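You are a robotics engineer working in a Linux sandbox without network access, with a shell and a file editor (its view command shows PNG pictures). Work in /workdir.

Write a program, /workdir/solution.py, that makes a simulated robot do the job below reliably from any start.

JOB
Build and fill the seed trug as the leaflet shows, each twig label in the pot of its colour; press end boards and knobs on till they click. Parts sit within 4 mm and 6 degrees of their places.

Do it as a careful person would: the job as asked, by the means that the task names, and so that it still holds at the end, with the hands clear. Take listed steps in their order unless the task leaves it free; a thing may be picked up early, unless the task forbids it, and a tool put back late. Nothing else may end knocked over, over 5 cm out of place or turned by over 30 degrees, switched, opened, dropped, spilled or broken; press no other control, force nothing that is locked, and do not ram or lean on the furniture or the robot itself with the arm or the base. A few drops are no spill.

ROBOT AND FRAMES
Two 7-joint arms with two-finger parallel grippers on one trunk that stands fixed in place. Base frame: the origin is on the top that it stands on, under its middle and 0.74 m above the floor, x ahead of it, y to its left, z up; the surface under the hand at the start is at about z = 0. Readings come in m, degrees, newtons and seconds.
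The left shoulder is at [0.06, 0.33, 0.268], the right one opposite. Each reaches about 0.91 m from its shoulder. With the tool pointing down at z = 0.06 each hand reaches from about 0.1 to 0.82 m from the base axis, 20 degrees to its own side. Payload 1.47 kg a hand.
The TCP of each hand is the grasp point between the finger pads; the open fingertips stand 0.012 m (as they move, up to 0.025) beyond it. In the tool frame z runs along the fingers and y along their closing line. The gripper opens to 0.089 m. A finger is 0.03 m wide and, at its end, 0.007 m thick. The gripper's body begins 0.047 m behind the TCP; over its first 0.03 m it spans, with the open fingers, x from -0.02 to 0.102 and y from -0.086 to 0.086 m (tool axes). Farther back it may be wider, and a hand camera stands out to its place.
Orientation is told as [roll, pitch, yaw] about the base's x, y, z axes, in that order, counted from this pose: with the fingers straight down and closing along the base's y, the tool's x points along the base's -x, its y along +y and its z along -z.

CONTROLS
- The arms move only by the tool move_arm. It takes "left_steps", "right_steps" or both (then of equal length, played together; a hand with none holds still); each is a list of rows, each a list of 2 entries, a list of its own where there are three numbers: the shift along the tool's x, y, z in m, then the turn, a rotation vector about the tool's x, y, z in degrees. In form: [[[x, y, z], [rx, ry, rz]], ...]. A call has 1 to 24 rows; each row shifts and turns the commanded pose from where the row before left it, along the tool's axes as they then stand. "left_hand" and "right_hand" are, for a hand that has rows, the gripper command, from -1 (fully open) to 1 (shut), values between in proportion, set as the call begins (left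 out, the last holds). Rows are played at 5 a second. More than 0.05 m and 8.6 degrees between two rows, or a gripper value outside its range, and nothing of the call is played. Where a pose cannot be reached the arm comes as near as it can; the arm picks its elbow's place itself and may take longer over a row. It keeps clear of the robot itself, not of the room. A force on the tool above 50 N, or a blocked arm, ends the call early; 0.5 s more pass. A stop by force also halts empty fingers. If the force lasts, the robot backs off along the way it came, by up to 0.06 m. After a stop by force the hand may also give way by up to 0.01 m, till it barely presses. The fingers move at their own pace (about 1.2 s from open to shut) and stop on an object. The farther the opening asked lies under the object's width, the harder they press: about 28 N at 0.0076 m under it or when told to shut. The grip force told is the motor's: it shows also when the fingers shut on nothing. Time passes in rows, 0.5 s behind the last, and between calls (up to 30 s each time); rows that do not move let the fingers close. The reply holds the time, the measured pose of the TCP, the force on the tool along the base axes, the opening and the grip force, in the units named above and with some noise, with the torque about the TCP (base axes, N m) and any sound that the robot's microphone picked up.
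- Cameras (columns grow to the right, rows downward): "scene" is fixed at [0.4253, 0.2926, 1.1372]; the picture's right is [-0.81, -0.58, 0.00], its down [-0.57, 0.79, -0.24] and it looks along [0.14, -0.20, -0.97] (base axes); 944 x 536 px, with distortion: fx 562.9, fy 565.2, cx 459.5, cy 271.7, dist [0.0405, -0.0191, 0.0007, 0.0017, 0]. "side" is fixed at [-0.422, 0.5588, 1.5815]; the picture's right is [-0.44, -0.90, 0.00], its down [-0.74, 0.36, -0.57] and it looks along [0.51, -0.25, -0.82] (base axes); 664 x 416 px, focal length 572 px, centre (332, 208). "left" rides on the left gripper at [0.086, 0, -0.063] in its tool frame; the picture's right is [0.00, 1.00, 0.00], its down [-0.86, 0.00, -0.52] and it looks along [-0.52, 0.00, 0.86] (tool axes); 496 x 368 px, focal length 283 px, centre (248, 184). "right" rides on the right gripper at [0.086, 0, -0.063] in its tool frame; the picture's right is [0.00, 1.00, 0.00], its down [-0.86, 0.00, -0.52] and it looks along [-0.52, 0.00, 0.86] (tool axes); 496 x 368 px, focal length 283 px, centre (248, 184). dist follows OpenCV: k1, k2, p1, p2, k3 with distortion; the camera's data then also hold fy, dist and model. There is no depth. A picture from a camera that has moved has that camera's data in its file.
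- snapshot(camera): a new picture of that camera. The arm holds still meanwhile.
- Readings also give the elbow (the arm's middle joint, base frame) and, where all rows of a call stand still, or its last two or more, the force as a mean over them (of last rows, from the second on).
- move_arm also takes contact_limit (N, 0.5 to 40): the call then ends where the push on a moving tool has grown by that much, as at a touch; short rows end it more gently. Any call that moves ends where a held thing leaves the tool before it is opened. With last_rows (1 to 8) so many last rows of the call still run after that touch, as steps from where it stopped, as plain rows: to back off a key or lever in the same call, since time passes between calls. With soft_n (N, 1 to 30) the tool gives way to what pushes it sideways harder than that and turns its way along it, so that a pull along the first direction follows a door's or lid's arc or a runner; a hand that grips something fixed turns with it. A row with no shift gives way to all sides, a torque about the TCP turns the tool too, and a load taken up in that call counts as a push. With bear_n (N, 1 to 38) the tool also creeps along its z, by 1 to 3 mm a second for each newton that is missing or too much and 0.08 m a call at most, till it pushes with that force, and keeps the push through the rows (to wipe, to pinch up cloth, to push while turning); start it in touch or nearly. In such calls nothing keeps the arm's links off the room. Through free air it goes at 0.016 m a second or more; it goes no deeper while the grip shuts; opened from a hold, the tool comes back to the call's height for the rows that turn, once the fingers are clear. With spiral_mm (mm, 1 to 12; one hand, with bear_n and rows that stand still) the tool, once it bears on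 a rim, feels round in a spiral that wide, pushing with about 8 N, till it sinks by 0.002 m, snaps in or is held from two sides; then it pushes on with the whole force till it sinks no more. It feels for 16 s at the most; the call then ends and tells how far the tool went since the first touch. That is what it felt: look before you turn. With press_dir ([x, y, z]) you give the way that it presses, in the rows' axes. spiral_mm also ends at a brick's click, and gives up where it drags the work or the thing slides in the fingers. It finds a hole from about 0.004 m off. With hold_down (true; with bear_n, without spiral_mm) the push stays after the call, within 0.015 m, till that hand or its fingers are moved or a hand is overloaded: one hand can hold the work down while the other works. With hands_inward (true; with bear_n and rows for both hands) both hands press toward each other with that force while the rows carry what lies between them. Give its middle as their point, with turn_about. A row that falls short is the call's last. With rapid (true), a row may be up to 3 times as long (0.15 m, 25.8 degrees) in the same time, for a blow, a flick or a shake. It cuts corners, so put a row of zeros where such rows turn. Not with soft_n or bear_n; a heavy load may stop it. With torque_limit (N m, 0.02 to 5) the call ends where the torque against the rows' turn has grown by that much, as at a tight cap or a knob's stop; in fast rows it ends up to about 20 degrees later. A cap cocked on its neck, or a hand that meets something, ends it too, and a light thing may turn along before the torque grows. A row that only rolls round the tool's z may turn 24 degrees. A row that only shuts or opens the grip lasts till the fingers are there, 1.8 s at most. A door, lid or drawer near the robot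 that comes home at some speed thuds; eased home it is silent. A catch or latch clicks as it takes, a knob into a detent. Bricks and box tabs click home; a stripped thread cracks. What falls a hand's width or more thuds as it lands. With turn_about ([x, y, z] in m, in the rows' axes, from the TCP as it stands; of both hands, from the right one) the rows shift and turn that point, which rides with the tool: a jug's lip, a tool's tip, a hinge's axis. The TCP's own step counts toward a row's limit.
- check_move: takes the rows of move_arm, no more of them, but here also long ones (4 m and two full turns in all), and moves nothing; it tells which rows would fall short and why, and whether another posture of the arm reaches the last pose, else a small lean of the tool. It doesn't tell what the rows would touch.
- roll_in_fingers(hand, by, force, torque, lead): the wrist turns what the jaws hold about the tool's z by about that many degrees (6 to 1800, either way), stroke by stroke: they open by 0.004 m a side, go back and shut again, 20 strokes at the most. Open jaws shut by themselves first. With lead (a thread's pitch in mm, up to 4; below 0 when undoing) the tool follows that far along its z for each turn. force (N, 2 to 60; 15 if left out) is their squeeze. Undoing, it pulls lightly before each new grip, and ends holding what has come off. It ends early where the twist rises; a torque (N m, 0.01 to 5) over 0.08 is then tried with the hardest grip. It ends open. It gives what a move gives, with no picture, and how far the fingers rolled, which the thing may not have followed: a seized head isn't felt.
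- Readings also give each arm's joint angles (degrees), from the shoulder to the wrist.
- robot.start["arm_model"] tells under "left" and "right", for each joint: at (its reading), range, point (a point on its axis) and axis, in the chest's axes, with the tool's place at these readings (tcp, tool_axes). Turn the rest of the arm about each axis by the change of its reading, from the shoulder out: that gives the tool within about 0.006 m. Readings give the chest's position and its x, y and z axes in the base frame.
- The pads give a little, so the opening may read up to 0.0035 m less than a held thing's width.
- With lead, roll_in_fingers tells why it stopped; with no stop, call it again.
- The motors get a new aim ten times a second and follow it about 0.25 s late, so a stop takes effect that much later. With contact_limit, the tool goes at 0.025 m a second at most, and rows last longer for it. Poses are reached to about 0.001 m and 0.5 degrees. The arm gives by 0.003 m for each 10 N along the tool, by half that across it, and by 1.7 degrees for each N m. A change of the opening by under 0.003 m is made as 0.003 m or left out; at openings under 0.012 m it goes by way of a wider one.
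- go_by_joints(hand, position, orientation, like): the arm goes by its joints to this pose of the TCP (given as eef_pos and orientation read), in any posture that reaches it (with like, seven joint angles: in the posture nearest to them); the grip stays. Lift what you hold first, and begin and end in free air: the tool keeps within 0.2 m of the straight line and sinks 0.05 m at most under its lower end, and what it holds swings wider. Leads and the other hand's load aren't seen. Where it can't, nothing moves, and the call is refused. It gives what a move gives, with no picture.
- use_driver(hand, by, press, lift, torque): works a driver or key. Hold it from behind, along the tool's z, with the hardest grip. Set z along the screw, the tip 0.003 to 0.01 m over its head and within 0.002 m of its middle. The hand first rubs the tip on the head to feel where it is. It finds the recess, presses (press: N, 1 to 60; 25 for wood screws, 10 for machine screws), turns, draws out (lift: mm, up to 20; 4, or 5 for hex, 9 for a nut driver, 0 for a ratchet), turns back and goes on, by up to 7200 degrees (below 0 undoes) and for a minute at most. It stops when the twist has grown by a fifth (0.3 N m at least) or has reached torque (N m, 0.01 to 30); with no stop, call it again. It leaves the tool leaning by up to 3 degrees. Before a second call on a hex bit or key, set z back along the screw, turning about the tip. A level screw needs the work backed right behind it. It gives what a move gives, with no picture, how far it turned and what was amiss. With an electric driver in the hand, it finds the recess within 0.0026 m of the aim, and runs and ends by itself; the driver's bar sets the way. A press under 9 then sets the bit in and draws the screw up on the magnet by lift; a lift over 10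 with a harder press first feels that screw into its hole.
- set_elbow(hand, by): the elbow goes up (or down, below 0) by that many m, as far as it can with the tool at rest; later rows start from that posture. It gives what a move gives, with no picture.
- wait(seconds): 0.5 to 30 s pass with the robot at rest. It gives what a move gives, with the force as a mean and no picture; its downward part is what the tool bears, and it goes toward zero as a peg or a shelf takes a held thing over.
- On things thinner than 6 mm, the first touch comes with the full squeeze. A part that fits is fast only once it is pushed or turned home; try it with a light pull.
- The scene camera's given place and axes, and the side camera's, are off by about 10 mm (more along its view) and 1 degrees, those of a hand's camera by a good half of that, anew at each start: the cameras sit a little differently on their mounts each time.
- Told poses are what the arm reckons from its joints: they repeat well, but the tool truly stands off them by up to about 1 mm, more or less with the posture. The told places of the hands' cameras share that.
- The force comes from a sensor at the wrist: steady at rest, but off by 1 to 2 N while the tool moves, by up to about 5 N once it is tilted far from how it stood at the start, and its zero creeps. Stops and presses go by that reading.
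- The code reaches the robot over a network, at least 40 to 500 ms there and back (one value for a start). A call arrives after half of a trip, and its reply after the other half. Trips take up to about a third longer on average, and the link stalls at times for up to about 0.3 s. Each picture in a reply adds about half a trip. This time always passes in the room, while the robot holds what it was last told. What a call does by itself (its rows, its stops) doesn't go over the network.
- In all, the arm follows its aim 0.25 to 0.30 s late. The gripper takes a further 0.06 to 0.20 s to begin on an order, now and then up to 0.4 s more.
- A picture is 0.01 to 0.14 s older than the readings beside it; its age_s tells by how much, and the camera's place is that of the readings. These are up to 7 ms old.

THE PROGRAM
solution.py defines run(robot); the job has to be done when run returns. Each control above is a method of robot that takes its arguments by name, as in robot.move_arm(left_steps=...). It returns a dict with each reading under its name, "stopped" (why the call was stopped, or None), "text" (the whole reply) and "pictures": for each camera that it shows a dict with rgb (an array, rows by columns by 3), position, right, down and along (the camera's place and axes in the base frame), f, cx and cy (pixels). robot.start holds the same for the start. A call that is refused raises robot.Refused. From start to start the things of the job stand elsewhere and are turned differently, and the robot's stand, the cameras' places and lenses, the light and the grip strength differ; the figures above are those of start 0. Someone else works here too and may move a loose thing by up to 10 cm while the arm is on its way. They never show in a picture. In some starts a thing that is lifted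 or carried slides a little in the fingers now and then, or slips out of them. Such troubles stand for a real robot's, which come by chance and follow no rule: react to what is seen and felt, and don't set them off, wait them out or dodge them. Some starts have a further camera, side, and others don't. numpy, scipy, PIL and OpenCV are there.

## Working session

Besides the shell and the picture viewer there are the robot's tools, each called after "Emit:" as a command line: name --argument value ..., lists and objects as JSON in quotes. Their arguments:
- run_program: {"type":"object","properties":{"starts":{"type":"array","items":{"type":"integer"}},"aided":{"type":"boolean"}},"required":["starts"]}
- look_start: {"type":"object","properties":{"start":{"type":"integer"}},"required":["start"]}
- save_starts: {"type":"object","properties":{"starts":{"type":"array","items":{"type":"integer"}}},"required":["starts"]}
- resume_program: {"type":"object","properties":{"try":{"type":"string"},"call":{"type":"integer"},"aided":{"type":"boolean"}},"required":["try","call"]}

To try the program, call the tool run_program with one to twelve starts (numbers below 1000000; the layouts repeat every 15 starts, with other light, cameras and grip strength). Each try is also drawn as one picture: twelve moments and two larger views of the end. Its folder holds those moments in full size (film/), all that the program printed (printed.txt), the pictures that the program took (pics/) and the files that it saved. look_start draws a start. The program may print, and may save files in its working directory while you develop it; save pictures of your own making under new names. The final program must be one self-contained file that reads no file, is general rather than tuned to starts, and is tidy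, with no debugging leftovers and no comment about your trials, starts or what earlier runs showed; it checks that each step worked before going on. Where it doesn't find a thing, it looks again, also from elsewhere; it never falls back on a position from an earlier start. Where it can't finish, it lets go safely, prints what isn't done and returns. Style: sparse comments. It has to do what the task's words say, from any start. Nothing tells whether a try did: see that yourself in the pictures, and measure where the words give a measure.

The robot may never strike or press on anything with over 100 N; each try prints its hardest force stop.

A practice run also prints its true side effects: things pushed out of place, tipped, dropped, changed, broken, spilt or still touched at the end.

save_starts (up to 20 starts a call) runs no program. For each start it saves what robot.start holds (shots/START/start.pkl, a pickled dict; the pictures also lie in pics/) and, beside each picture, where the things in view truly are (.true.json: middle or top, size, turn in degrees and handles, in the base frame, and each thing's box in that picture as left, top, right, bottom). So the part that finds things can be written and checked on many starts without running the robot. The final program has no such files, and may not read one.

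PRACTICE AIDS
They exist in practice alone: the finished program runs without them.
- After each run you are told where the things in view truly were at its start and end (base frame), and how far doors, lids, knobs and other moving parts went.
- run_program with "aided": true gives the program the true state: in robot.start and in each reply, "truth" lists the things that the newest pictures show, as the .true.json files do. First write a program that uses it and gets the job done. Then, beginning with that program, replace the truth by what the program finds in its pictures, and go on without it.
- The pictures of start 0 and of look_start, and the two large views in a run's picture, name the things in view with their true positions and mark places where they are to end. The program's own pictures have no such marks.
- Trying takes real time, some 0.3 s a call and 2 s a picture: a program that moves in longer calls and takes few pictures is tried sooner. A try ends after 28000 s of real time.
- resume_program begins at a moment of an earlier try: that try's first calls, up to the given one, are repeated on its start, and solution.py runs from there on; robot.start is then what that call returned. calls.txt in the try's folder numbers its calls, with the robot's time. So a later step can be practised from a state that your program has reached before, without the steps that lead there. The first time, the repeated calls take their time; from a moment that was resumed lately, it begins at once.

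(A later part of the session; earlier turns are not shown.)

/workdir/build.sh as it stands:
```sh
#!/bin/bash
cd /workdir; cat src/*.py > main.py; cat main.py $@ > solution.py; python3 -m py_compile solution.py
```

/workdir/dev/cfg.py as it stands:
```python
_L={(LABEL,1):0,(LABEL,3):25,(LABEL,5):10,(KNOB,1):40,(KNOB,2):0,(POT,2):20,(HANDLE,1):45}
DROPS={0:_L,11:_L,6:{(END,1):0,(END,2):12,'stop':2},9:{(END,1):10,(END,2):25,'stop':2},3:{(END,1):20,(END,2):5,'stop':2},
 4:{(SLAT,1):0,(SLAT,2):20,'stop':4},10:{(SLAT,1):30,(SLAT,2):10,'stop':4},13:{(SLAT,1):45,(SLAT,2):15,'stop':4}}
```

```bash
cd /workdir && head -c 29000 src/80_job.py
```

```text
# ---------------------------------------------------------------- the job

GATES = {END: [0.019], SLAT: [0.042], PLATE: [0.125, 0.026], POT: [0.032], LABEL: [0.043], HANDLE: [0.028],
         KNOB: [0.016]}
BOARDS = (END, SLAT, HANDLE)
SEATED = {END: 0.004, SLAT: 0.003, PLATE: 0.003, POT: 0.004, LABEL: 0.008, HANDLE: 0.003, KNOB: 0.005}


class Awkward(Trouble):
    """A part cannot be put in as it is held."""


class Place:
    """Where a part is to go: a seat in the frame of what will carry it, or a pose on the table."""

    def __init__(self, shape, carrier, seat, colour=""):
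        self.shape, self.carrier, self.seat, self.colour = shape, carrier, seat, colour
        self.gates = GATES[shape] if carrier else [0.015]
        self.thing = None
        self.loose = bool(carrier) and carrier.shape is FLOOR and shape in PUSHES

    def __str__(self):
        return f"{self.colour} {self.shape.name}".strip()

    @property
    def pose(self):
        return self.carrier.pose @ self.seat if self.carrier else self.seat

    def fits(self, thing, leeway=1.0):
        pose = nearest_turn(self.pose, thing.shape, thing.pose)
        off = np.linalg.norm(apply(pose, thing.shape.heart) - apply(thing.pose, thing.shape.heart))
        leeway *= 1.6 if thing.shape is LABEL else 1.0
        return off < 0.0035 * leeway and angle_between(pose, thing.pose) < 5 * leeway


def leaflet_steps(floor, pots):
    return [*[Place(END, floor, flat(x, 0, 0.014, 90)) for x in (-0.105, 0.105)],
            *[Place(SLAT, floor, shift(0, y, 0.0155)) for y in (0.0702, -0.0702)],
            Place(PLATE, floor, shift(z=0.032)),
            *[Place(POT, floor, shift(x * MM, y * MM, 0.014), colour) for colour, (x, y) in POT_PLACES.items()],
            *[Place(LABEL, pots[colour], shift(z=0.012), colour) for colour in POT_PLACES],
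            Place(HANDLE, floor, shift(z=0.126)),
            *[Place(KNOB, floor, shift(x, 0, 0.138)) for x in (-0.105, 0.105)]]


class Job:
    def __init__(self, robot):
        self.bench = Bench(robot)
        self.steps = []

    def prepare(self):
        """Surveys the table; the trug's back is the side that faces the leaflet, or away from the robot."""
        bench = self.bench
        bench.survey()
        floor = bench.all_of(FLOOR)[0]
        back = bench.all_of(LEAFLET)[0].pose[:3, 1] + [1, 0, 0]
        if floor.pose[:3, 1] @ back < 0:
            floor.move(floor.pose @ turn("z", 180))
        self.steps = leaflet_steps(floor, {pot.colour: pot for pot in bench.all_of(POT)})

    # ------------------------------------------------------------ planning

    def resting_places(self, thing, *further):
        """Places at which a part can be put down for a while, the handiest first."""
        bench, shape = self.bench, thing.shape
        yield from (Place(shape, rack, seat) for rack, seat in bench.free_seats(shape))
        for hand in bench.hands:
            if not hand.held:
                hand.park()
        spots, bare = bench.picture().bare_table()
        obstacles = join([bench.obstacles(thing), MAST, *[hand.arm.column for hand in bench.hands]])
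        for rest in [rest for rest in RESTS[shape] if shape is not PLATE or not rest[2, 3]] + list(further):
            yaws = range(0, 360, 30) if shape.repeat or lean_of(rest) > 1 else [0]
            poses = np.array([flat(*spot, yaw) @ rest for spot in spots[bare > 0.035][::23] for yaw in yaws])
            points = shape.edges["point"][:60] @ poses[:, :3, :3].transpose(0, 2, 1) + poses[:, None, :3, 3]
            cells = np.rint((points[..., :2] - spots[0, :2]) / 0.005).astype(int) @ [1, len(np.unique(spots[:, 0]))]
            margin = bare[cells.clip(0, len(bare) - 1)].min(1)
            poses, margin = poses[margin > 0.015], margin[margin > 0.015]
            reach = np.min([np.linalg.norm(poses[:, :2, 3] - hand.arm.shoulder[:2], axis=1) for hand in bench.hands], 0)
            costs = (abs(reach - 0.5) + 0.2 * np.linalg.norm(poses[:, :3, 3] - thing.pose[:3, 3], axis=1)
                     - 3 * np.minimum(margin, 0.06) + 0.05 * CHANCE.random(len(poses)))
            for pose in poses[np.argsort(costs)[:60]]:
                if gaps_at(shape.boxes, pose, obstacles, 0.02)[0] > 0.012:
                    yield Place(shape, None, pose)

    def access(self, thing, pose=None, elbow=0.008):
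        """How a thing can be left at a pose, or taken where it is."""
        obstacles = self.bench.obstacles(thing)
        if pose is not None:
            return Access(thing, pose, obstacles, False, elbow)
        access = Access(thing, thing.pose, obstacles, True, elbow)
        if has_fallen(thing.pose) or access.open_to(self.bench.hands):
            return access
        return Access(thing, thing.pose, obstacles, True, elbow, flipped=True)

    def stopover(self, source, target):
        """A plan that brings a thing to where it is handier for the target, or more upright; and that place."""
        hands, thing = self.bench.hands, source.thing
        if source.open_to(hands):
            onward = [grasp for grasp in source.grasps if any(target.stands(hand, grasp) for hand in hands)]
            for stop in self.resting_places(thing):
                plan = best_plan(hands, source, self.access(thing, stop.pose))
                if plan and (lean_of(thing.pose) - 45 > lean_of(stop.pose) > 45 or best_plan(
                        hands, Access(thing, stop.pose, target.obstacles, True, target.elbow), target, onward)):
                    return plan, stop
        return None

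    def plan_for(self, things, place):
        """The best plan to bring one of the things to the place, or else to a stopover; and where it leads.

        A board that has fallen over is taken up anyhow, for the other hand to take it over.
        """
        hands = self.bench.hands
        for elbow in (0.008, 0.002):
            pairs = [(self.access(thing, None, elbow), self.access(thing, place.pose, elbow)) for thing in things]
            plan = cheapest(best_plan(hands, *pair) for pair in pairs) or cheapest(
                best_plan(hands, source, source) for source, _ in pairs
                if place.shape in BOARDS and has_fallen(source.thing.pose))
            move = (plan, place) if plan else next(filter(None, (self.stopover(*pair) for pair in pairs)), None)
            if move:
                return move
        self.bench.lose(things[CHANCE.integers(len(things))])
        raise Stuck(f"no way to take the {place}")

    def meeting(self, giver, place):
        """A posture in which a hand can hold its part out to the other hand, and the other's plan; or None."""
        thing, obstacles, taker = giver.held, self.bench.obstacles(giver.held), giver.other
        leans = [turn("x", roll) for roll in (0, 25, -25, 45, -45)] + [turn("y", pitch) for pitch in (40, -40, 90, -90)]
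        poses = np.array([flat(x, y, z, yaw) @ lean for x in (0.4, 0.5, 0.6) for y in (-0.1, 0, 0.1)
                          for z in (0.22, 0.3) for yaw in range(0, 360, 15) for lean in leans])
        tools, tool = poses @ inverse(giver.grip), giver.tool_boxes()
        joints, fine = giver.arm.solve(tools)
        poses, tools, joints = poses[fine], tools[fine], joints[fine]
        gaps = np.min([room(tool, tools, obstacles), giver.arm_room(joints, obstacles),
                       giver.robot_room(joints, tool, taker.body(taker.parked))], 0)
        facing = tools[:, 1, 2] * np.sign(taker.arm.shoulder[1])
        costs = giver.dislike(joints) - facing + CHANCE.random(len(poses))
        target, found = self.access(thing, place.pose), []
        firm = GRASPS[thing.shape] + [grasp for grasp in FALLEN_GRASPS[thing.shape] if grasp.firm]
        onward = [grasp for grasp in firm if target.stands(taker, grasp)]
        for k in [k for k in np.argsort(costs) if gaps[k] > 0.04][:200]:
            source = Access(thing, poses[k], obstacles + giver.body(joints[k]).grown(0.015), True)
            plan = best_plan([taker], source, target if onward else source, onward or GRASPS[thing.shape])
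            if plan:
                found.append((joints[k], plan))
            if len(found) == 12:
                break
        return min(found, key=lambda meeting: meeting[1].cost, default=None)

    def stand_for(self, hand, place):
        """Where the hand has to be to leave its part at the place as it holds it now, broadside to the other hand."""
        def cost(stand):
            broadside = abs(stand.tool[:2, 1] @ unit((hand.other.arm.shoulder * [0, 1, 0] - stand.tool[:3, 3] / 2)[:2]))
            return stand.cost + abs(stand.joints - hand.joints).max() / 400 - 0.8 * broadside

        for elbow, grace in ((0.008, 0.0), (0.003, 0.002)):
            access = Access(hand.held, place.pose, self.bench.obstacles(hand.held), False, elbow, grace)
            stands = access.stands(hand, hand.grasp_as_held())
            if stands:
                return min(stands, key=cost)
        return None

    # ------------------------------------------------------------ taking

    def confirm(self, hand, thing):
        """Makes sure by the hand's own camera that the thing is where the hand is heading."""
        bench, believed = self.bench, thing.pose
        view, whole = bench.picture(hand), thing.carrier or thing
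        if thing is hand.other.held:
            hand.other.sight_load([view, bench.picture(hand.other)])
        elif whole not in bench.notice([view]):
            bench.lose(whole)
        elif not bench.place_by_sight(thing, [view], NUDGED):
            bench.lose(thing)
        if bench.lost or apart(thing.pose, believed) > 0.006 or angle_between(thing.pose, believed) > 8:
            raise Trouble(f"the {thing} is not where it was")

    def reach_down(self, hand, thing, grasp, stand):
        """Comes down on a thing, with a look from above and another from just over it; returns the tool's goal."""
        def goal(height=0.0):
            return raised(nearest_turn(thing.pose, thing.shape, stand.part) @ grasp.entry, height, stand.up)

        hand.set_opening(grasp.wide)
        hand.approach(stand)
        self.confirm(hand, thing)
        top = (thing.boxes().corners() @ stand.up).max()
        tips = (finger_boxes(grasp.wide).at(goal()).corners() @ stand.up).min()
        over = np.clip(top + 0.008 - tips, 0.008, stand.rise * 0.8)
        way = straight(hand.pose, goal(stand.rise * 0.9), 0.01)
        touched = hand.follow(way + straight(way[-1], goal(over), 0.005), contact_limit=4)
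        if not touched:
            self.confirm(hand, thing)
            way = straight(hand.pose, goal(over * 0.8), 0.005)
            touched = hand.follow(way + straight(way[-1], goal(), 0.003), contact_limit=3)
        if not hand.is_at(goal(), 0.002 if touched else 0.005):
            hand.failed.append(stand.joints_above)
            raise Trouble(f"the fingers did not get to the {thing}")
        return goal()

    def pick(self, plan):
        """Takes a thing from where it rests, or out of the other hand."""
        hand, thing, grasp, giver = plan.hand, plan.thing, plan.grasp, plan.hand.other
        hand.arrive(self.reach_down(hand, thing, grasp, plan.take), 0.0013)
        hand.set_opening(0.0)
        if abs(hand.opening - grasp.width + MM) > 0.004:
            hand.set_opening(grasp.wide)
            if thing is not giver.held:
                self.bench.lose(thing)
            raise Trouble(f"the fingers missed the {thing}")
        thing.move(nearest_turn(thing.pose, thing.shape, plan.take.part))
        hand.take(thing, grasp)
        if thing is giver.held:
            giver.held = None
            giver.set_opening(giver.grasp.wide)
            giver.glide(giver.pose @ shift(z=-0.04), 0.008, contact_limit=5)
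        hand.withdraw()
        self.sight_held(hand)

    def regrasp(self, hand, place):
        """Hands a part that is held awkwardly over to the other hand, or else puts it down to be taken anew."""
        meeting = hand.held.shape in BOARDS and hand.grasp not in GRASPS[hand.held.shape] and self.meeting(hand, place)
        if meeting:
            hand.travel(meeting[0])
            self.pick(meeting[1])
        else:
            self.set_down(hand)

    # ------------------------------------------------------------ putting

    def post_watcher(self, hand, place, stand):
        """Brings the other hand's camera to where it sees the held part go in; returns the hands that see it."""
        thing, bench = hand.held, self.bench
        poses = [raised(stand.part, height) for height in place.gates]
        points = np.concatenate([apply(pose, thing.shape.edges["point"][:60]) for pose in poses])
        others = hand.body() + hand.body(stand.joints)
        screen = hand.body(hand.arm.solve(raised(stand.tool, place.gates[-1]), stand.joints)[0])

        def broadside(lenses):
            sight = unit(lenses[:, :3, 3] - points.mean(0))
            return 0.15 + abs(sight @ stand.tool[:3, 1])

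        watcher = bench.go_to_look(bench.viewpoints(hand.other, points, (0.17, 0.22, 0.28, 0.36), (20, 32, 45, 58),
                                                    broadside, [thing], others, screen))
        return [watcher, hand] if watcher else [hand]

    def sight_held(self, hand, eyes=None, carrier=None):
        """Measures how the part sits in the fingers, and where it is against what is to carry it."""
        thing, bench = hand.held, self.bench
        views = [bench.picture(one) for one in eyes or [hand]]
        if carrier and carrier not in bench.notice(views):
            bench.lose(carrier)
            raise Trouble(f"the {carrier} is not where it was")
        hand.sight_load(views)
        if carrier:
            fit(views, {thing: hand.grip_slack(), carrier: NUDGED}, bench.things, (2.5, 1.5), axes={thing: hand.pose})
            hand.grip = inverse(hand.pose) @ thing.pose
        return views

    def tool_for(self, hand, place, height=0.0):
        thing = hand.held
        return nearest_turn(raised(place.pose, height), thing.shape, thing.pose) @ inverse(hand.grip)

    def line_up(self, hand, place, gate, eyes):
        """Brings the held part by sight to a height right over its seat."""
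        for _ in range(4):
            self.sight_held(hand, eyes, place.carrier)
            goal = self.tool_for(hand, place, gate)
            aside = np.linalg.norm((goal - hand.pose)[:2, 3]) + angle_between(hand.pose, goal) / 600
            off = np.hypot(aside, (goal - hand.pose)[2, 3])
            if aside > 0.012:
                raise Trouble(f"the {hand.held} is no longer over its place")
            if off > 0.0012:
                level = raised(goal, max(hand.pose[2, 3] - goal[2, 3], 0) * 0.8)
                way = straight(hand.pose, level, 0.005) if off > 0.01 else [hand.pose]
                hand.follow(way + straight(way[-1], goal, 0.005), contact_limit=6)
            if off < 0.004:
                break

    def height(self, hand, place):
        return hand.held.pose[2, 3] - place.pose[2, 3]

    def lower(self, hand, place, height, enough):
        """Lowers the held part to a height over its seat, feeling round for the way in if it catches."""
        for catches in range(3):
            step = 0.002 if self.height(hand, place) - height < 0.05 else 0.004
            goal = raised(hand.pose, height - self.height(hand, place)) if catches else self.tool_for(hand, place, height)
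            hand.glide(goal, step, contact_limit=5)
            if self.height(hand, place) > enough and catches < 2:
                hand.bear(9, spiral=3 * catches)
            if self.height(hand, place) <= enough:
                return True
        return False

    def insert(self, hand, place, eyes):
        gates = place.gates
        stages = [(gate, below, below + 0.004) for gate, below in zip(gates, gates[1:])]
        stages.append((gates[-1], -0.003, SEATED[place.shape]))
        for _ in range(3):
            for gate, below, enough in stages:
                if self.height(hand, place) > gate - 0.004:
                    self.line_up(hand, place, gate, eyes)
                if not self.lower(hand, place, below, enough):
                    break
            else:
                return
            hand.glide(raised(hand.pose, gate + 0.002 - self.height(hand, place)), 0.005)
        raise Awkward(f"the {hand.held} does not go in")

    def press(self, hand, forces):
        """Bears down ever harder till there is a click."""
        clicks = self.bench.clicks
        for force in forces:
            if self.bench.clicks == clicks:
                hand.bear(force)

    def check(self, place, views, leeway=1.0):
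        """Looks whether a part that was let go sits in its place, from further sides while there is doubt."""
        bench, thing = self.bench, place.thing
        slack = {thing: SETTLED, **({place.carrier: NUDGED} if place.carrier else {})}
        for heights, enough in ((None, 0.45), ((30, 45), 0.4), ((60, 75), 0.3)):
            if heights:
                with contextlib.suppress(Barred):
                    views = [*views, bench.look_at(outline_points(thing), (0.2, 0.26, 0.34), heights, but=[thing])]
            thing.move(nearest_turn(place.pose, thing.shape, thing.pose))
            fit(views, slack, bench.things, (6, 4, 2.5, 1.5))
            shows = support(views, [thing], bench.things)[0] > enough
            if shows and place.fits(thing, leeway):
                return thing.move(nearest_turn(place.pose, thing.shape, thing.pose))
        place.thing = None
        if not shows:
            bench.lose(thing)
        raise Trouble(f"the {thing} does not sit right")

    def put(self, hand, place):
        thing, bench = hand.held, self.bench
        stand = self.stand_for(hand, place)
        if not stand:
            raise Awkward(f"the {thing} cannot be put in as it is held")
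        hand.approach(stand)
        eyes = self.post_watcher(hand, place, stand)
        clicks = bench.clicks
        self.insert(hand, place, eyes)
        if place.loose:
            if bench.clicks == clicks and hand.grasp in GRASPS[thing.shape]:
                self.press(hand, (12, 17, 21, 25))
            place.loose = bench.clicks == clicks
        hand.held, place.thing = None, thing
        thing.rest_on(place.carrier)
        thing.move(nearest_turn(place.pose, thing.shape, thing.pose))
        hand.set_opening(hand.grasp.loose)
        hand.withdraw()
        self.check(place, [bench.picture(one) for one in eyes])

    def set_down(self, hand):
        """Puts the held part down anywhere, at worst just as it hangs in the fingers."""
        lowest = (hand.held.boxes() + finger_boxes(hand.grasp.loose).at(hand.pose)).bottom().min()
        for place in self.resting_places(hand.held, shift(*-hand.held.pose[:2, 3], 0.002 - lowest) @ hand.held.pose):
            if self.stand_for(hand, place):
                return self.put(hand, place)
        raise Trouble(f"no place to put the {hand.held} down")

    def push_home(self, place):
        """Presses on a part's top with shut fingers till it clicks."""
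        bench, thing = self.bench, place.thing
        access = self.access(thing)
        plan = best_plan(bench.hands, access, access, PUSHES[thing.shape])
        if not plan:
            raise Trouble(f"no way to press the {thing}")
        hand, clicks = plan.hand, bench.clicks
        hand.set_opening(0.0)
        hand.approach(plan.take)
        hand.glide(raised(plan.take.tool, 0.008), 0.005, contact_limit=5)
        hand.glide(raised(plan.take.tool, -0.006), 0.002, contact_limit=5)
        self.press(hand, (14, 20, 26, 32, 38))
        place.loose = bench.clicks == clicks
        hand.withdraw()
        if place.loose:
            raise Trouble(f"the {thing} did not click")

    # ------------------------------------------------------------ the steps

    def recover(self, place):
        """Gets the hands into the clear and finds what has gone astray."""
        for hand in self.bench.hands:
            hand.withdraw()
        for thing in list(self.bench.lost):
            self.bench.locate(thing, [(place.carrier, place.seat)] * (thing.shape is place.shape))

    def advance(self, place, things):
        """Makes the next move toward having a part fast in its place."""
        holder = next((hand for hand in self.bench.hands if hand.held), None)
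        if place.thing:
            self.push_home(place)
        elif holder:
            try:
                self.put(holder, place)
            except Awkward as trouble:
                print(f"{place}: {trouble}")
                self.regrasp(holder, place)
        elif any(map(place.fits, things)):
            place.thing = next(filter(place.fits, things))
            place.thing.rest_on(place.carrier)
        else:
            plan, stop = self.plan_for(things, place)
            self.pick(plan)
            if stop is not place:
                self.put(plan.hand, stop)

    def parts_for(self, place):
        done = [step.thing for step in self.steps]
        return [thing for thing in self.bench.things + self.bench.lost
                if thing.shape is place.shape and thing.colour == place.colour and thing not in done]

    def mount(self, place, things):
        """Gets one of the things into the place, whatever goes wrong on the way."""
        for thing in things:
            if has_fallen(thing.pose) and thing in self.bench.things:
                self.bench.lose(thing)
        patience = 24
        while patience > 0:
            patience -= 1
            try:
                self.recover(place)
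                self.advance(place, things)
            except Trouble as trouble:
                print(f"{place}: {trouble}")
                patience -= 6 * isinstance(trouble, Stuck)
            if place.thing and not place.loose:
                return
        raise Trouble(f"gave up on the {place}")

    def fetch_early(self):
        """Brings nearer what could not be reached past the half-built trug."""
        bench = self.bench
        for k, place in enumerate(self.steps):
            gone = [thing for step in self.steps[:k + 1] for thing in bench.all_of(step.shape)]
            later = join([bench.obstacles(*gone), *[step.shape.boxes.at(step.pose) for step in self.steps[:k]]])
            for thing in self.parts_for(place):
                if not Access(thing, thing.pose, later, True, 0.016).open_to(bench.hands):
                    move = self.stopover(self.access(thing), Access(thing, place.pose, later))
                    if move:
                        self.mount(move[1], [thing])

    def inspect(self):
        """Looks the finished trug over from two sides."""
        bench, floor = self.bench, self.bench.all_of(FLOOR)[0]
        points, parts = outline_points(*floor.with_load()), floor.with_load()
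        views = [bench.look_at(points, (0.27, 0.34, 0.42), (35, 45, 55), but=parts,
                               merit=lambda lenses: 1.2 + lenses[:, :3, 2] @ floor.pose[:3, 1] * side)
                 for side in (1, -1)]
        bench.notice(views)
        for place in self.steps:
            try:
                self.check(place, views, 2.0)
            except Trouble as trouble:
                print(f"{place}: {trouble}")

    def undone(self):
        return [place for place in self.steps if not place.thing or place.loose]

    def build(self):
        self.prepare()
        self.fetch_early()
        for _ in range(3):
            for place in self.undone():
                self.mount(place, self.parts_for(place))
            self.inspect()
            if not self.undone():
                break

    def finish(self):
        """Puts down what is still held and takes the hands away."""
        for hand in self.bench.hands:
            with contextlib.suppress(Trouble):
                if hand.held:
                    self.set_down(hand)
        for hand in self.bench.hands * 2:
            with contextlib.suppress(Trouble):
                hand.park()


def run(robot):
    job = Job(robot)
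    try:
        job.build()
    except Trouble as trouble:
        print(f"Stopped: {trouble}.")
    job.finish()
    if not job.steps:
        print("Not done: no part of the trug is built.")
    elif job.undone():
        print("Not done: " + ", ".join(map(str, job.undone())) + ".")
    else:
        print("The trug is built and filled.")
```

```bash
cd /workdir && cat t_sim.py | head -120; cat dev/exp.py; cat dev/drop.py dev/floors.py
```

```text
"""kinematic simulation of the job on a surveyed world (no pictures, no contact)"""
import lab
from t_map import *
G=vars(lab); _thaw=lab._thaw
class Fake:
    class Refused(Exception): pass
    def __init__(s):
        s.st={k:v for k,v in ST0.items() if k!='pictures'}; s.start=s.st; s.q={}; s.w={}; s.P={}; s.t=0; s.worst=[]; s.n=0
    def setup(s,b):
        s.b=b; s.h={h.name:h for h in b.hands}
        for h in b.hands: s.put(h.name,h.parked.copy()); s.st[h.name+'_grip_width']=FULL_OPENING
    def put(s,n,q,P=None):
        P=s.h[n].arm.tool(q)[0] if P is None else P; s.P[n]=P; R=P@inverse(FINGERS_DOWN)
        s.st.update({n+'_joint angles':list(q),n+'_eef_pos':P[:3,3].tolist(),n+'_orientation':Rotation.from_matrix(R[:3,:3]).as_euler('xyz',degrees=True).tolist(),'stopped':None,'text':''})
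    def go_by_joints(s,hand,like,**k):
        s.t+=.85+abs(np.subtract(like,s.st[hand+'_joint angles'])).max()/52; s.n+=1; s.put(hand,np.array(like)); return s.st
    def move_arm(s,**k):
        n='left' if 'left_steps' in k else 'right'; P=s.P[n]; h=s.h[n]; s.n+=1
        for a,r in k[n+'_steps']:
            assert np.linalg.norm(a)<.05 and np.linalg.norm(r)<8.6
            P=P@twist([*a,*np.radians(r)]); s.t+=.2
        q,f=h.arm.solve(P,np.array(s.st[n+'_joint angles']))
        if not f[0]: log('IKFAIL',pz(P),q.round())
        s.put(n,q[0],P)
        if n+'_hand' in k:
            w=(1-k[n+'_hand'])/2*FULL_OPENING; s.st[n+'_grip_width']=max(w,s.closing if w==0 else 0)
        if k.get('bear_n',0)>20: s.st['text']='snap'
        return s.st
class FV:
    def __init__(s,b): s.b=b
    def bare_table(s):
        spots=grid(*TABLE,0.005); ok=(abs(spots[:,1])<.39)&(spots[:,0]<.98); ok&=~(s.b.taken()+s.b.body()).hide(np.array([.42,.29,1.14]),spots+[0,0,.001])
        ok=np.pad(ok.reshape(len(np.unique(spots[:,1])),-1).astype(np.uint8),1); return spots,.005*cv2.distanceTransform(ok,cv2.DIST_L2,5)[1:-1,1:-1].ravel()
def simulate(n,prep=None,only=None):
    r=Fake(); j=Job(r); b=j.bench; _thaw(b,pickle.load(open(f'worlds/{n}.pkl','rb'))); r.setup(b); b.survey=lambda:None; j.prepare()
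    b.picture=lambda h=None:FV(b); j.confirm=j.sight_held=j.check=lambda *a:None
    pk=j.pick
    def pick(p): r.closing=p.grasp.width; pk(p)
    j.pick=pick; G['_LOG'].clear(); t0=time.time()
    try:
        if prep: prep(j)
        else: j.fetch_early()
        for st in j.steps if only is None else only(j): j.mount(st,j.parts_for(st))
        for h in b.hands: h.park()
    except Trouble as e: log('SAY END',e)
    return j,r,list(G['_LOG']),time.time()-t0
G['flush']=lambda:None; G['print']=lambda *a:log('SAY',*a)
def report(n,L,r,dt):
    o=[]
    for l in L:
        w=l.split()
        if w[1]=='plan_for':
            m=l.split(' tilt ')[1].split()
            if float(m[2])>5 or 'VIA' in l: o.append(l[13:].split(' (')[0].replace('tilt ','t').replace('cost ','c')+(' VIA'+l.split('VIA')[1][:14] if 'VIA' in l else ''))
        elif 'SAY' in l or 'explore' in l or 'NOWATCH' in l or 'IKFAIL' in l: o.append(l[4:].upper())
    o=[k if n==1 else f'{k} x{n}' for k,n in __import__('collections').Counter(o).items()]
    sys.stdout.write(f'{n}: {r.n} calls {r.t:.0f}s robot, {dt:.0f}s cpu | '+'; '.join(o)[:420]+'\n'); sys.stdout.flush()
if __name__=='__main__':
    for n in map(int,sys.argv[1:]):
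        j,r,L,dt=simulate(n); report(n,L,r,dt)
_run=run; _Job=Job; _J=[]
def Job(r):
    _J.append(_Job(r)); return _J[0]
_wrap(_Job,'prepare',lambda s,r:_pickle.dump(_freeze(s.bench),open('world.pkl','wb')))
_wrap(_Job,'inspect',lambda s,r:'done')
def run(robot):
    try:
        _run(Spy(robot)); _J[0].bench.picture(); verdict()
    except Exception: print(_tb.format_exc()[-700:])
    dump(_J[0].bench)

def _layout(robot):
    fl=[t for t in (robot.start['truth']['things'] if isinstance(robot.start['truth'],dict) else robot.start['truth']) if t['name']=='trug floor']
    return min(range(15),key=lambda n:np.hypot(*np.subtract(FLOORS[n],fl[0]['centre'][:2]))) if fl else -1
_pick=_Job.pick; _count={}; _rng=np.random.default_rng(int(_time.time()*1e3)%100000)
def _pick2(s,plan):
    _pick(s,plan); t,h=plan.thing,plan.hand
    if not hasattr(s,'cfg'): s.cfg=DROPS.get(_layout(s.bench.robot),{})
    if getattr(t,'was',0): return
    t.was=1; _count[t.shape]=n=_count.get(t.shape,0)+1; tilt=s.cfg.get((t.shape,n))
    if tilt is None: return
    a=_rng.uniform(0,2*np.pi); ax=np.array([np.cos(a),np.sin(a),0]) if t.shape not in (END,SLAT) else t.pose[:3,0]*_rng.choice([-1,1])
    P=raised(plan.take.tool,_rng.uniform(.04,.06)); P[:3,:3]=Rotation.from_rotvec(ax*np.radians(tilt)).as_matrix()@P[:3,:3]
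    h.glide(P,contact_limit=5); h.held=None; h.set_opening(h.opening+.03); h.stand=plan.take; s.bench.lose(t)
    raise Trouble(f'DROPPED {t} tilt {tilt}')
_Job.pick=_pick2
_steps=leaflet_steps
def leaflet_steps(*a):
    cfg=DROPS.get(_layout(_J[0].bench.robot),{}); return _steps(*a)[:cfg.get('stop')]
FLOORS= [[0.509, 0.02], [0.496, 0.037], [0.486, 0.024], [0.456, 0.104], [0.475, 0.032], [0.425, -0.017], [0.488, 0.124], [0.444, 0.221], [0.59, 0.025], [0.491, 0.013], [0.486, 0.111], [0.434, -0.116], [0.478, 0.019], [0.601, 0.01], [0.491, 0.181]]
```

```bash
cd /workdir && sleep 560; cat /tmp/sims_all.txt; ps aux | grep t_sim | head
```

```text
agent    11414  0.0  0.1   5260  4224 ?        S    22:36   0:00 /bin/bash ./sims.sh t_sim.py 0 1 2 3 4 5 6 7 8 9 10 11 12 13 14
agent    11421  0.0  0.0   3528  2396 ?        S    22:36   0:00 xargs -P2 -n1 python3 t_sim.py
agent    11561  0.0  0.0   4320  2644 ?        S    22:46   0:00 grep t_sim
```

```bash
cd /workdir && sleep 200; cat /tmp/sims_all.txt
```

```text
0: 370 calls 651s robot, 99s cpu | 
1: 377 calls 666s robot, 87s cpu | 
2: 429 calls 741s robot, 120s cpu | knob right t40 c9.4; green pot left t50 c3.8 VIA (550.0 190.0 
3: 377 calls 672s robot, 91s cpu | 
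4: 376 calls 653s robot, 70s cpu | 
5: 361 calls 649s robot, 82s cpu | green pot left t30 c8.2
6: 380 calls 670s robot, 76s cpu | 
7: 399 calls 717s robot, 92s cpu | blue pot left t40 c6.3
8: 408 calls 707s robot, 121s cpu | pot plate left t20 c8.9 VIA (565.0 300.0 
9: 381 calls 665s robot, 80s cpu | 
10: 413 calls 735s robot, 100s cpu | pot plate left t10 c5.5 VIA (795.0 210.0 ; handle right t10 c9.6
11: 379 calls 671s robot, 85s cpu | knob left t20 c6.2; EXPLORE 3 CPU0.1
12: 393 calls 689s robot, 107s cpu | handle right t0 c13.2
13: 408 calls 709s robot, 115s cpu | pot plate left t20 c6.8
14: 407 calls 730s robot, 93s cpu | white pot right t50 c8.2
```

```bash
cd /workdir && ./build.sh dev/00_log.py dev/exp.py dev/floors.py dev/cfg.py dev/drop.py
```

```text
(no output)
```

Emit:
run_program --starts '[6,9,3,4,10,13,0,11]' --aided true

```text
start 6: the program ran to its end; ended at 430 s after 164 calls; force stops 0; side effects: none; picture: runs/032_start6/film.png
truly, at the start (base frame, m): trug floor middle [0.488, 0.125, 0.016], turned -172.0 degrees; side slat middle [0.222, -0.049, 0.029], turned 178.0 degrees; side slat middle [0.22, -0.101, 0.029], turned 178.0 degrees; pot plate middle [0.769, -0.028, 0.012], turned -171.0 degrees; red thumb pot middle [0.844, 0.216, 0.023], turned 81.0 degrees; red twig label middle [0.214, 0.032, 0.049], turned -178.0 degrees; yellow thumb pot middle [0.196, 0.23, 0.023], turned -122.0 degrees; yellow twig label middle [0.094, 0.028, 0.049], turned -178.0 degrees; blue thumb pot middle [0.21, -0.207, 0.023], turned 44.0 degrees; blue twig label middle [0.294, 0.035, 0.049], turned -178.0 degrees; purple thumb pot middle [0.287, 0.208, 0.023], turned -121.0 degrees; purple twig label middle [0.134,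 0.029, 0.049], turned -178.0 degrees; white thumb pot middle [0.663, 0.276, 0.023], turned -62.0 degrees; white twig label middle [0.174, 0.031, 0.049], turned -178.0 degrees; green thumb pot middle [0.748, 0.139, 0.023], turned -115.0 degrees; green twig label middle [0.254, 0.034, 0.049], turned -178.0 degrees
truly, at the end (base frame, m): trug floor middle [0.488, 0.125, 0.016], turned -172.0 degrees; side slat middle [0.222, -0.049, 0.029], turned 178.0 degrees; side slat middle [0.22, -0.101, 0.029], turned 178.0 degrees; pot plate middle [0.769, -0.028, 0.012], turned -171.0 degrees; red thumb pot middle [0.844, 0.216, 0.023], turned 81.0 degrees; red twig label middle [0.214, 0.032, 0.049], turned -178.0 degrees; yellow thumb pot middle [0.196, 0.23, 0.023], turned -122.0 degrees; yellow twig label middle [0.094, 0.028, 0.049], turned -178.0 degrees; blue thumb pot middle [0.21, -0.207, 0.023], turned 44.0 degrees; blue twig label middle [0.294, 0.035, 0.049], turned -178.0 degrees; purple thumb pot middle [0.287, 0.208, 0.023], turned -121.0 degrees; purple twig label middle [0.134, 0.029, 0.049], turned -178.0 degrees; white thumb pot middle [0.663, 0.276, 0.023], turned -62.0 degrees; white twig label middle [0.174, 0.031, 0.049], turned -178.0 degrees; green thumb pot middle [0.748, 0.139, 0.023], turned -115.0 degrees; green twig label middle [0.254, 0.034, 0.049], turned -178.0 degrees
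end board: DROPPED end board tilt 0
end board: DROPPED end board tilt 12
end board: the end board cannot be put in as it is held
The trug is built and filled.
real 369 s cpu 72 s

start 9: the program ran to its end; ended at 565 s after 239 calls; force stops 0; side effects: none; picture: runs/032_start9/film.png
truly, at the start (base frame, m): trug floor middle [0.491, 0.013, 0.016], turned 178.0 degrees; side slat middle [0.191, -0.032, 0.029], turned -180.0 degrees; side slat middle [0.191, -0.084, 0.029], turned -180.0 degrees; pot plate middle [0.75, -0.021, 0.012], turned -176.0 degrees; red thumb pot middle [0.661, 0.201, 0.023], turned 11.0 degrees; red twig label middle [0.23, 0.02, 0.049], turned 180.0 degrees; yellow thumb pot middle [0.571, 0.148, 0.023], turned 173.0 degrees; yellow twig label middle [0.11, 0.02, 0.049], turned 180.0 degrees; blue thumb pot middle [0.287, 0.117, 0.023], turned 40.0 degrees; blue twig label middle [0.31, 0.02, 0.049], turned 180.0 degrees; purple thumb pot middle [0.197, 0.177, 0.023], turned -45.0 degrees; purple twig label middle [0.15, 0.02, 0.049], turned 180.0 degrees; white thumb pot middle [0.796, 0.168, 0.023], turned 137.0 degrees; white twig label middle [0.19, 0.02, 0.049], turned 180.0 degrees; green thumb pot middle [0.665, -0.146, 0.023], turned 65.0 degrees; green twig label middle [0.27, 0.02, 0.049], turned 180.0 degrees
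truly, at the end (base frame, m): trug floor middle [0.497, 0.014, 0.016], turned 179.0 degrees; side slat middle [0.191, -0.032, 0.029], turned -180.0 degrees; side slat middle [0.191, -0.084, 0.029], turned -180.0 degrees; pot plate middle [0.75, -0.021, 0.012], turned -176.0 degrees; red thumb pot middle [0.661, 0.201, 0.023], turned 11.0 degrees; red twig label middle [0.23, 0.02, 0.049], turned 180.0 degrees; yellow thumb pot middle [0.571, 0.148, 0.023], turned 173.0 degrees; yellow twig label middle [0.11, 0.02, 0.049], turned 180.0 degrees; blue thumb pot middle [0.287, 0.117, 0.023], turned 40.0 degrees; blue twig label middle [0.31, 0.02, 0.049], turned 180.0 degrees; purple thumb pot middle [0.197, 0.177, 0.023], turned -45.0 degrees; purple twig label middle [0.15, 0.02, 0.049], turned 180.0 degrees; white thumb pot middle [0.796, 0.168, 0.023], turned 137.0 degrees; white twig label middle [0.19, 0.02, 0.049], turned 180.0 degrees; green thumb pot middle [0.665, -0.146, 0.023], turned 65.0 degrees; green twig label middle [0.27, 0.02, 0.049], turned 180.0 degrees
end board: DROPPED end board tilt 10
end board: DROPPED end board tilt 25
end board: the end board cannot be put in as it is held
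end board: the fingers missed the end board
end board: the end board cannot be put in as it is held
The trug is built and filled.
real 543 s cpu 141 s

start 3: the program ran to its end; ended at 1130 s after 606 calls; force stops 0; side effects: none; picture: runs/032_start3/film.png
truly, at the start (base frame, m): trug floor middle [0.456, 0.104, 0.016], turned -88.0 degrees; side slat middle [0.192, -0.037, 0.029], turned 179.0 degrees; side slat middle [0.191, -0.089, 0.029], turned 179.0 degrees; pot plate middle [0.737, 0.013, 0.012], turned -165.0 degrees; red thumb pot middle [0.867, 0.168, 0.023], turned -97.0 degrees; red twig label middle [0.196, 0.066, 0.049], turned -179.0 degrees; yellow thumb pot middle [0.236, 0.156, 0.023], turned 157.0 degrees; yellow twig label middle [0.076, 0.064, 0.049], turned -179.0 degrees; blue thumb pot middle [0.13, -0.196, 0.023], turned 86.0 degrees; blue twig label middle [0.276, 0.067, 0.049], turned -179.0 degrees; purple thumb pot middle [0.221, 0.276, 0.023], turned 23.0 degrees; purple twig label middle [0.116, 0.065, 0.049], turned -179.0 degrees; white thumb pot middle [0.737, 0.19, 0.023], turned -103.0 degrees; white twig label middle [0.156, 0.066, 0.049], turned -179.0 degrees; green thumb pot middle [0.602, 0.192, 0.023], turned -141.0 degrees; green twig label middle [0.236, 0.067, 0.049], turned -179.0 degrees
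truly, at the end (base frame, m): trug floor middle [0.456, 0.104, 0.016], turned -88.0 degrees; side slat middle [0.192, -0.037, 0.029], turned 179.0 degrees; side slat middle [0.191, -0.089, 0.029], turned 179.0 degrees; pot plate middle [0.737, 0.013, 0.012], turned -165.0 degrees; red thumb pot middle [0.867, 0.168, 0.023], turned -97.0 degrees; red twig label middle [0.196, 0.066, 0.049], turned -179.0 degrees; yellow thumb pot middle [0.236, 0.156, 0.023], turned 157.0 degrees; yellow twig label middle [0.076, 0.064, 0.049], turned -179.0 degrees; blue thumb pot middle [0.13, -0.196, 0.023], turned 86.0 degrees; blue twig label middle [0.276, 0.067, 0.049], turned -179.0 degrees; purple thumb pot middle [0.221, 0.276, 0.023], turned 23.0 degrees; purple twig label middle [0.116, 0.065, 0.049], turned -179.0 degrees; white thumb pot middle [0.737, 0.19, 0.023], turned -103.0 degrees; white twig label middle [0.156, 0.066, 0.049], turned -179.0 degrees; green thumb pot middle [0.602, 0.192, 0.023], turned -141.0 degrees; green twig label middle [0.236, 0.067, 0.049], turned -179.0 degrees
end board: DROPPED end board tilt 20
end board: the end board is not where it was
end board: the end rack was not found
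end board: the end rack was not found
end board: the end rack was not found
end board: the end rack was not found
Stopped: gave up on the end board.
Not done: end board, end board.
real 869 s cpu 228 s

start 4: the program ran to its end; ended at 657 s after 248 calls; force stops 0; side effects: none; picture: runs/032_start4/film.png
truly, at the start (base frame, m): trug floor middle [0.475, 0.032, 0.016], turned -179.0 degrees; side slat middle [0.199, -0.074, 0.029], turned -167.0 degrees; side slat middle [0.21, -0.124, 0.029], turned -167.0 degrees; pot plate middle [0.743, -0.072, 0.012], turned 168.0 degrees; red thumb pot middle [0.843, -0.24, 0.023], turned -87.0 degrees; red twig label middle [0.222, 0.035, 0.049], turned 166.0 degrees; yellow thumb pot middle [0.434, 0.292, 0.023], turned 154.0 degrees; yellow twig label middle [0.106, 0.064, 0.049], turned 166.0 degrees; blue thumb pot middle [0.136, 0.195, 0.023], turned 119.0 degrees; blue twig label middle [0.3, 0.015, 0.049], turned 166.0 degrees; purple thumb pot middle [0.337, 0.213, 0.023], turned 96.0 degrees; purple twig label middle [0.145, 0.054, 0.049], turned 166.0 degrees; white thumb pot middle [0.602, 0.192, 0.023], turned 179.0 degrees; white twig label middle [0.184, 0.044, 0.049], turned 166.0 degrees; green thumb pot middle [0.729, 0.149, 0.023], turned 135.0 degrees; green twig label middle [0.261, 0.025, 0.049], turned 166.0 degrees
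truly, at the end (base frame, m): trug floor middle [0.475, 0.032, 0.016], turned -179.0 degrees; side slat middle [0.477, -0.038, 0.033], turned 1.0 degrees; side slat middle [0.219, -0.154, 0.014], turned -166.0 degrees; pot plate middle [0.743, -0.072, 0.012], turned 168.0 degrees; red thumb pot middle [0.843, -0.24, 0.023], turned -87.0 degrees; red twig label middle [0.222, 0.035, 0.049], turned 166.0 degrees; yellow thumb pot middle [0.434, 0.292, 0.023], turned 154.0 degrees; yellow twig label middle [0.106, 0.064, 0.049], turned 166.0 degrees; blue thumb pot middle [0.136, 0.195, 0.023], turned 119.0 degrees; blue twig label middle [0.3, 0.016, 0.049], turned 166.0 degrees; purple thumb pot middle [0.337, 0.213, 0.023], turned 96.0 degrees; purple twig label middle [0.145, 0.054, 0.049], turned 166.0 degrees; white thumb pot middle [0.602, 0.192, 0.023], turned 179.0 degrees; white twig label middle [0.184, 0.044, 0.049], turned 166.0 degrees; green thumb pot middle [0.729, 0.149, 0.023], turned 135.0 degrees; green twig label middle [0.261, 0.025, 0.049], turned 166.0 degrees
slat: DROPPED slat tilt 0
slat: DROPPED slat tilt 20
slat: the slat cannot be put in as it is held
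slat: no way to take the slat
slat: no way to take the slat
slat: no way to take the slat
slat: no way to take the slat
Stopped: gave up on the slat.
Not done: slat.
TRUE board x0, slat x1 0.9/0, plate x0, b pot x0, label x0, andle x0, knob x0
real 628 s cpu 179 s

start 10: the program ran to its end; ended at 546 s after 247 calls; force stops 0; side effects: none; picture: runs/032_start10/film.png
truly, at the start (base frame, m): trug floor middle [0.486, 0.111, 0.016], turned -74.0 degrees; side slat middle [0.185, -0.118, 0.029], turned -178.0 degrees; side slat middle [0.187, -0.17, 0.029], turned -178.0 degrees; pot plate middle [0.802, -0.015, 0.012], turned 170.0 degrees; red thumb pot middle [0.87, 0.284, 0.023], turned -122.0 degrees; red twig label middle [0.224, -0.023, 0.049], turned 174.0 degrees; yellow thumb pot middle [0.233, 0.292, 0.023], turned -61.0 degrees; yellow twig label middle [0.104, -0.012, 0.049], turned 174.0 degrees; blue thumb pot middle [0.331, 0.064, 0.023], turned 1.0 degrees; blue twig label middle [0.303, -0.031, 0.049], turned 174.0 degrees; purple thumb pot middle [0.239, 0.094, 0.023], turned -123.0 degrees; purple twig label middle [0.144, -0.016, 0.049], turned 174.0 degrees; white thumb pot middle [0.668, 0.186, 0.023], turned 145.0 degrees; white twig label middle [0.184, -0.02, 0.049], turned 174.0 degrees; green thumb pot middle [0.69, 0.314, 0.023], turned 147.0 degrees; green twig label middle [0.264, -0.027, 0.049], turned 174.0 degrees
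truly, at the end (base frame, m): trug floor middle [0.486, 0.111, 0.016], turned -74.0 degrees; side slat middle [0.419, 0.093, 0.033], turned -74.0 degrees; side slat middle [0.554, 0.13, 0.033], turned -74.0 degrees; pot plate middle [0.802, -0.015, 0.012], turned 170.0 degrees; red thumb pot middle [0.87, 0.284, 0.023], turned -122.0 degrees; red twig label middle [0.224, -0.023, 0.049], turned 174.0 degrees; yellow thumb pot middle [0.233, 0.292, 0.023], turned -61.0 degrees; yellow twig label middle [0.104, -0.012, 0.049], turned 174.0 degrees; blue thumb pot middle [0.331, 0.064, 0.023], turned 1.0 degrees; blue twig label middle [0.303, -0.031, 0.049], turned 174.0 degrees; purple thumb pot middle [0.239, 0.094, 0.023], turned -123.0 degrees; purple twig label middle [0.144, -0.016, 0.049], turned 174.0 degrees; white thumb pot middle [0.668, 0.186, 0.023], turned 145.0 degrees; white twig label middle [0.184, -0.02, 0.049], turned 174.0 degrees; green thumb pot middle [0.69, 0.314, 0.023], turned 147.0 degrees; green twig label middle [0.264, -0.027, 0.049], turned 174.0 degrees
slat: DROPPED slat tilt 30
slat: DROPPED slat tilt 10
slat: the slat cannot be put in as it is held
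slat: the slat cannot be put in as it is held
The trug is built and filled.
TRUE board x0, slat x2 1.5/0, plate x0, b pot x0, label x0, andle x0, knob x0
real 516 s cpu 121 s

start 13: the program ran to its end; ended at 583 s after 225 calls; force stops 0; side effects: none; picture: runs/032_start13/film.png
truly, at the start (base frame, m): trug floor middle [0.602, 0.011, 0.016], turned 178.0 degrees; side slat middle [0.3, -0.044, 0.029], turned -171.0 degrees; side slat middle [0.309, -0.095, 0.029], turned -171.0 degrees; pot plate middle [0.864, 0.022, 0.012], turned 169.0 degrees; red thumb pot middle [0.733, 0.185, 0.023], turned 136.0 degrees; red twig label middle [0.285, 0.038, 0.049], turned 179.0 degrees; yellow thumb pot middle [0.36, 0.104, 0.023], turned 86.0 degrees; yellow twig label middle [0.165, 0.04, 0.049], turned 179.0 degrees; blue thumb pot middle [0.433, 0.032, 0.023], turned 93.0 degrees; blue twig label middle [0.365, 0.037, 0.049], turned 179.0 degrees; purple thumb pot middle [0.392, 0.249, 0.023], turned -86.0 degrees; purple twig label middle [0.205, 0.039, 0.049], turned 179.0 degrees; white thumb pot middle [0.497, 0.216, 0.023], turned -116.0 degrees; white twig label middle [0.245, 0.038, 0.049], turned 179.0 degrees; green thumb pot middle [0.579, 0.155, 0.023], turned 88.0 degrees; green twig label middle [0.325, 0.037, 0.049], turned 179.0 degrees
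truly, at the end (base frame, m): trug floor middle [0.601, 0.011, 0.016], turned 178.0 degrees; side slat middle [0.284, -0.003, 0.004], turned -176.0 degrees; side slat middle [0.6, -0.059, 0.033], turned -1.0 degrees; pot plate middle [0.864, 0.022, 0.012], turned 169.0 degrees; red thumb pot middle [0.733, 0.185, 0.023], turned 136.0 degrees; red twig label middle [0.285, 0.038, 0.049], turned 179.0 degrees; yellow thumb pot middle [0.36, 0.104, 0.023], turned 86.0 degrees; yellow twig label middle [0.165, 0.04, 0.049], turned 179.0 degrees; blue thumb pot middle [0.429, 0.037, 0.023], turned 70.0 degrees; blue twig label middle [0.365, 0.037, 0.049], turned 179.0 degrees; purple thumb pot middle [0.392, 0.249, 0.023], turned -86.0 degrees; purple twig label middle [0.205, 0.04, 0.049], turned 179.0 degrees; white thumb pot middle [0.497, 0.216, 0.023], turned -116.0 degrees; white twig label middle [0.245, 0.039, 0.049], turned 179.0 degrees; green thumb pot middle [0.579, 0.155, 0.023], turned 88.0 degrees; green twig label middle [0.325, 0.038, 0.049], turned 179.0 degrees
end board: the end board is no longer over its place
slat: DROPPED slat tilt 45
slat: DROPPED slat tilt 15
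slat: the slat cannot be put in as it is held
slat: no way to take the slat
slat: no way to take the slat
slat: no way to take the slat
slat: no way to take the slat
Stopped: gave up on the slat.
Not done: slat.
TRUE board x0, slat x1 1.5/0, plate x0, b pot x0, label x0, andle x0, knob x0
real 592 s cpu 168 s

start 0: the program ran to its end; ended at 2056 s after 980 calls; force stops 0; side effects: none; picture: runs/032_start0/film.png
truly, at the start (base frame, m): trug floor middle [0.509, 0.02, 0.016], turned 0.0 degrees; side slat middle [0.189, -0.046, 0.029], turned 174.0 degrees; side slat middle [0.183, -0.098, 0.029], turned 174.0 degrees; pot plate middle [0.772, -0.035, 0.012], turned 177.0 degrees; red thumb pot middle [0.835, 0.201, 0.023], turned 154.0 degrees; red twig label middle [0.207, 0.035, 0.049], turned 173.0 degrees; yellow thumb pot middle [0.1, 0.133, 0.023], turned -73.0 degrees; yellow twig label middle [0.088, 0.05, 0.049], turned 173.0 degrees; blue thumb pot middle [0.229, -0.213, 0.023], turned -89.0 degrees; blue twig label middle [0.286, 0.025, 0.049], turned 173.0 degrees; purple thumb pot middle [0.216, 0.153, 0.023], turned 89.0 degrees; purple twig label middle [0.128, 0.045, 0.049], turned 173.0 degrees; white thumb pot middle [0.503, 0.222, 0.023], turned 51.0 degrees; white twig label middle [0.167, 0.04, 0.049], turned 173.0 degrees; green thumb pot middle [0.62, 0.287, 0.023], turned 168.0 degrees; green twig label middle [0.247, 0.03, 0.049], turned 173.0 degrees
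truly, at the end (base frame, m): trug floor middle [0.493, 0.023, 0.016], turned -6.0 degrees; side slat middle [0.5, 0.093, 0.033], turned 174.0 degrees; side slat middle [0.486, -0.046, 0.033], turned 174.0 degrees; pot plate middle [0.493, 0.023, 0.035], turned 175.0 degrees; red thumb pot middle [0.556, -0.019, 0.037], turned 125.0 degrees; red twig label middle [0.554, -0.017, 0.07], turned 44.0 degrees; yellow thumb pot middle [0.49, -0.013, 0.037], turned -150.0 degrees; yellow twig label middle [0.489, -0.013, 0.07], turned -176.0 degrees; blue thumb pot middle [0.424, -0.006, 0.037], turned -74.0 degrees; blue twig label middle [0.426, -0.009, 0.07], turned -169.0 degrees; purple thumb pot middle [0.563, 0.053, 0.037], turned 150.0 degrees; purple twig label middle [0.562, 0.053, 0.07], turned 133.0 degrees; white thumb pot middle [0.496, 0.057, 0.037], turned 59.0 degrees; white twig label middle [0.497, 0.058, 0.07], turned 26.0 degrees; green thumb pot middle [0.43, 0.064, 0.037], turned 77.0 degrees; green twig label middle [0.43, 0.064, 0.07], turned 168.0 degrees
yellow pot: DROPPED yellow pot tilt 20
purple pot: the purple pot slipped out of the right hand
red label: DROPPED red label tilt 0
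blue label: DROPPED blue label tilt 25
white label: DROPPED white label tilt 10
white label: the white label is not where it was
white label: the fingers missed the white label
green label: the green label is not where it was
handle: DROPPED handle tilt 45
knob: DROPPED knob tilt 40
knob: the knob is not where it was
knob: the knob is not where it was
knob: DROPPED knob tilt 0
knob: no way to take the knob
knob: no way to take the knob
knob: the knob did not click
knob: the knob did not click
knob: the knob did not click
knob: the knob did not click
knob: the knob did not click
Stopped: gave up on the knob.
Not done: knob.
TRUE board x0, slat x2 1.0/0, plate x1 0.0/0, b pot x6 2.2/0, label x6 4.7/6, andle x0, knob x0
real 1580 s cpu 431 s

start 11: the program ran to its end; ended at 2170 s after 922 calls; force stops 0; side effects: none; picture: runs/032_start11/film.png
truly, at the start (base frame, m): trug floor middle [0.434, -0.115, 0.016], turned -106.0 degrees; side slat middle [0.673, 0.095, 0.029], turned -17.0 degrees; side slat middle [0.688, 0.145, 0.029], turned -17.0 degrees; pot plate middle [0.194, 0.025, 0.012], turned 4.0 degrees; red thumb pot middle [0.093, -0.209, 0.023], turned 171.0 degrees; red twig label middle [0.692, -0.031, 0.049], turned 11.0 degrees; yellow thumb pot middle [0.709, -0.267, 0.023], turned 166.0 degrees; yellow twig label middle [0.809, -0.007, 0.049], turned 12.0 degrees; blue thumb pot middle [0.635, -0.197, 0.023], turned -87.0 degrees; blue twig label middle [0.613, -0.046, 0.049], turned 11.0 degrees; purple thumb pot middle [0.715, -0.163, 0.023], turned -77.0 degrees; purple twig label middle [0.77, -0.015, 0.049], turned 12.0 degrees; white thumb pot middle [0.082, -0.104, 0.023], turned 125.0 degrees; white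 twig label middle [0.731, -0.023, 0.049], turned 12.0 degrees; green thumb pot middle [0.258, -0.181, 0.023], turned 33.0 degrees; green twig label middle [0.653, -0.039, 0.049], turned 12.0 degrees
truly, at the end (base frame, m): trug floor middle [0.433, -0.116, 0.016], turned -106.0 degrees; side slat middle [0.501, -0.135, 0.033], turned -106.0 degrees; side slat middle [0.366, -0.097, 0.033], turned -106.0 degrees; pot plate middle [0.434, -0.116, 0.035], turned 74.0 degrees; red thumb pot middle [0.486, -0.063, 0.037], turned -73.0 degrees; red twig label middle [0.486, -0.063, 0.07], turned -5.0 degrees; yellow thumb pot middle [0.467, -0.125, 0.037], turned 55.0 degrees; yellow twig label middle [0.468, -0.123, 0.07], turned 34.0 degrees; blue thumb pot middle [0.449, -0.188, 0.037], turned -52.0 degrees; blue twig label middle [0.449, -0.189, 0.07], turned 164.0 degrees; purple thumb pot middle [0.418, -0.043, 0.037], turned -50.0 degrees; purple twig label middle [0.418, -0.042, 0.07], turned 26.0 degrees; white thumb pot middle [0.4, -0.105, 0.037], turned -179.0 degrees; white twig label middle [0.4, -0.105, 0.07], turned 109.0 degrees; green thumb pot middle [0.381, -0.169, 0.037], turned 37.0 degrees; green twig label middle [0.383, -0.168, 0.07], turned -7.0 degrees
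yellow pot: the yellow pot is not where it was
yellow pot: DROPPED yellow pot tilt 20
red label: DROPPED red label tilt 0
blue label: DROPPED blue label tilt 25
purple label: the purple label slipped out of the right hand
white label: DROPPED white label tilt 10
handle: DROPPED handle tilt 45
knob: DROPPED knob tilt 40
knob: DROPPED knob tilt 0
The trug is built and filled.
TRUE board x0, slat x2 0.8/0, plate x1 1.0/0, b pot x6 1.5/0, label x6 3.0/4, andle x0, knob x0
real 1465 s cpu 334 s
```

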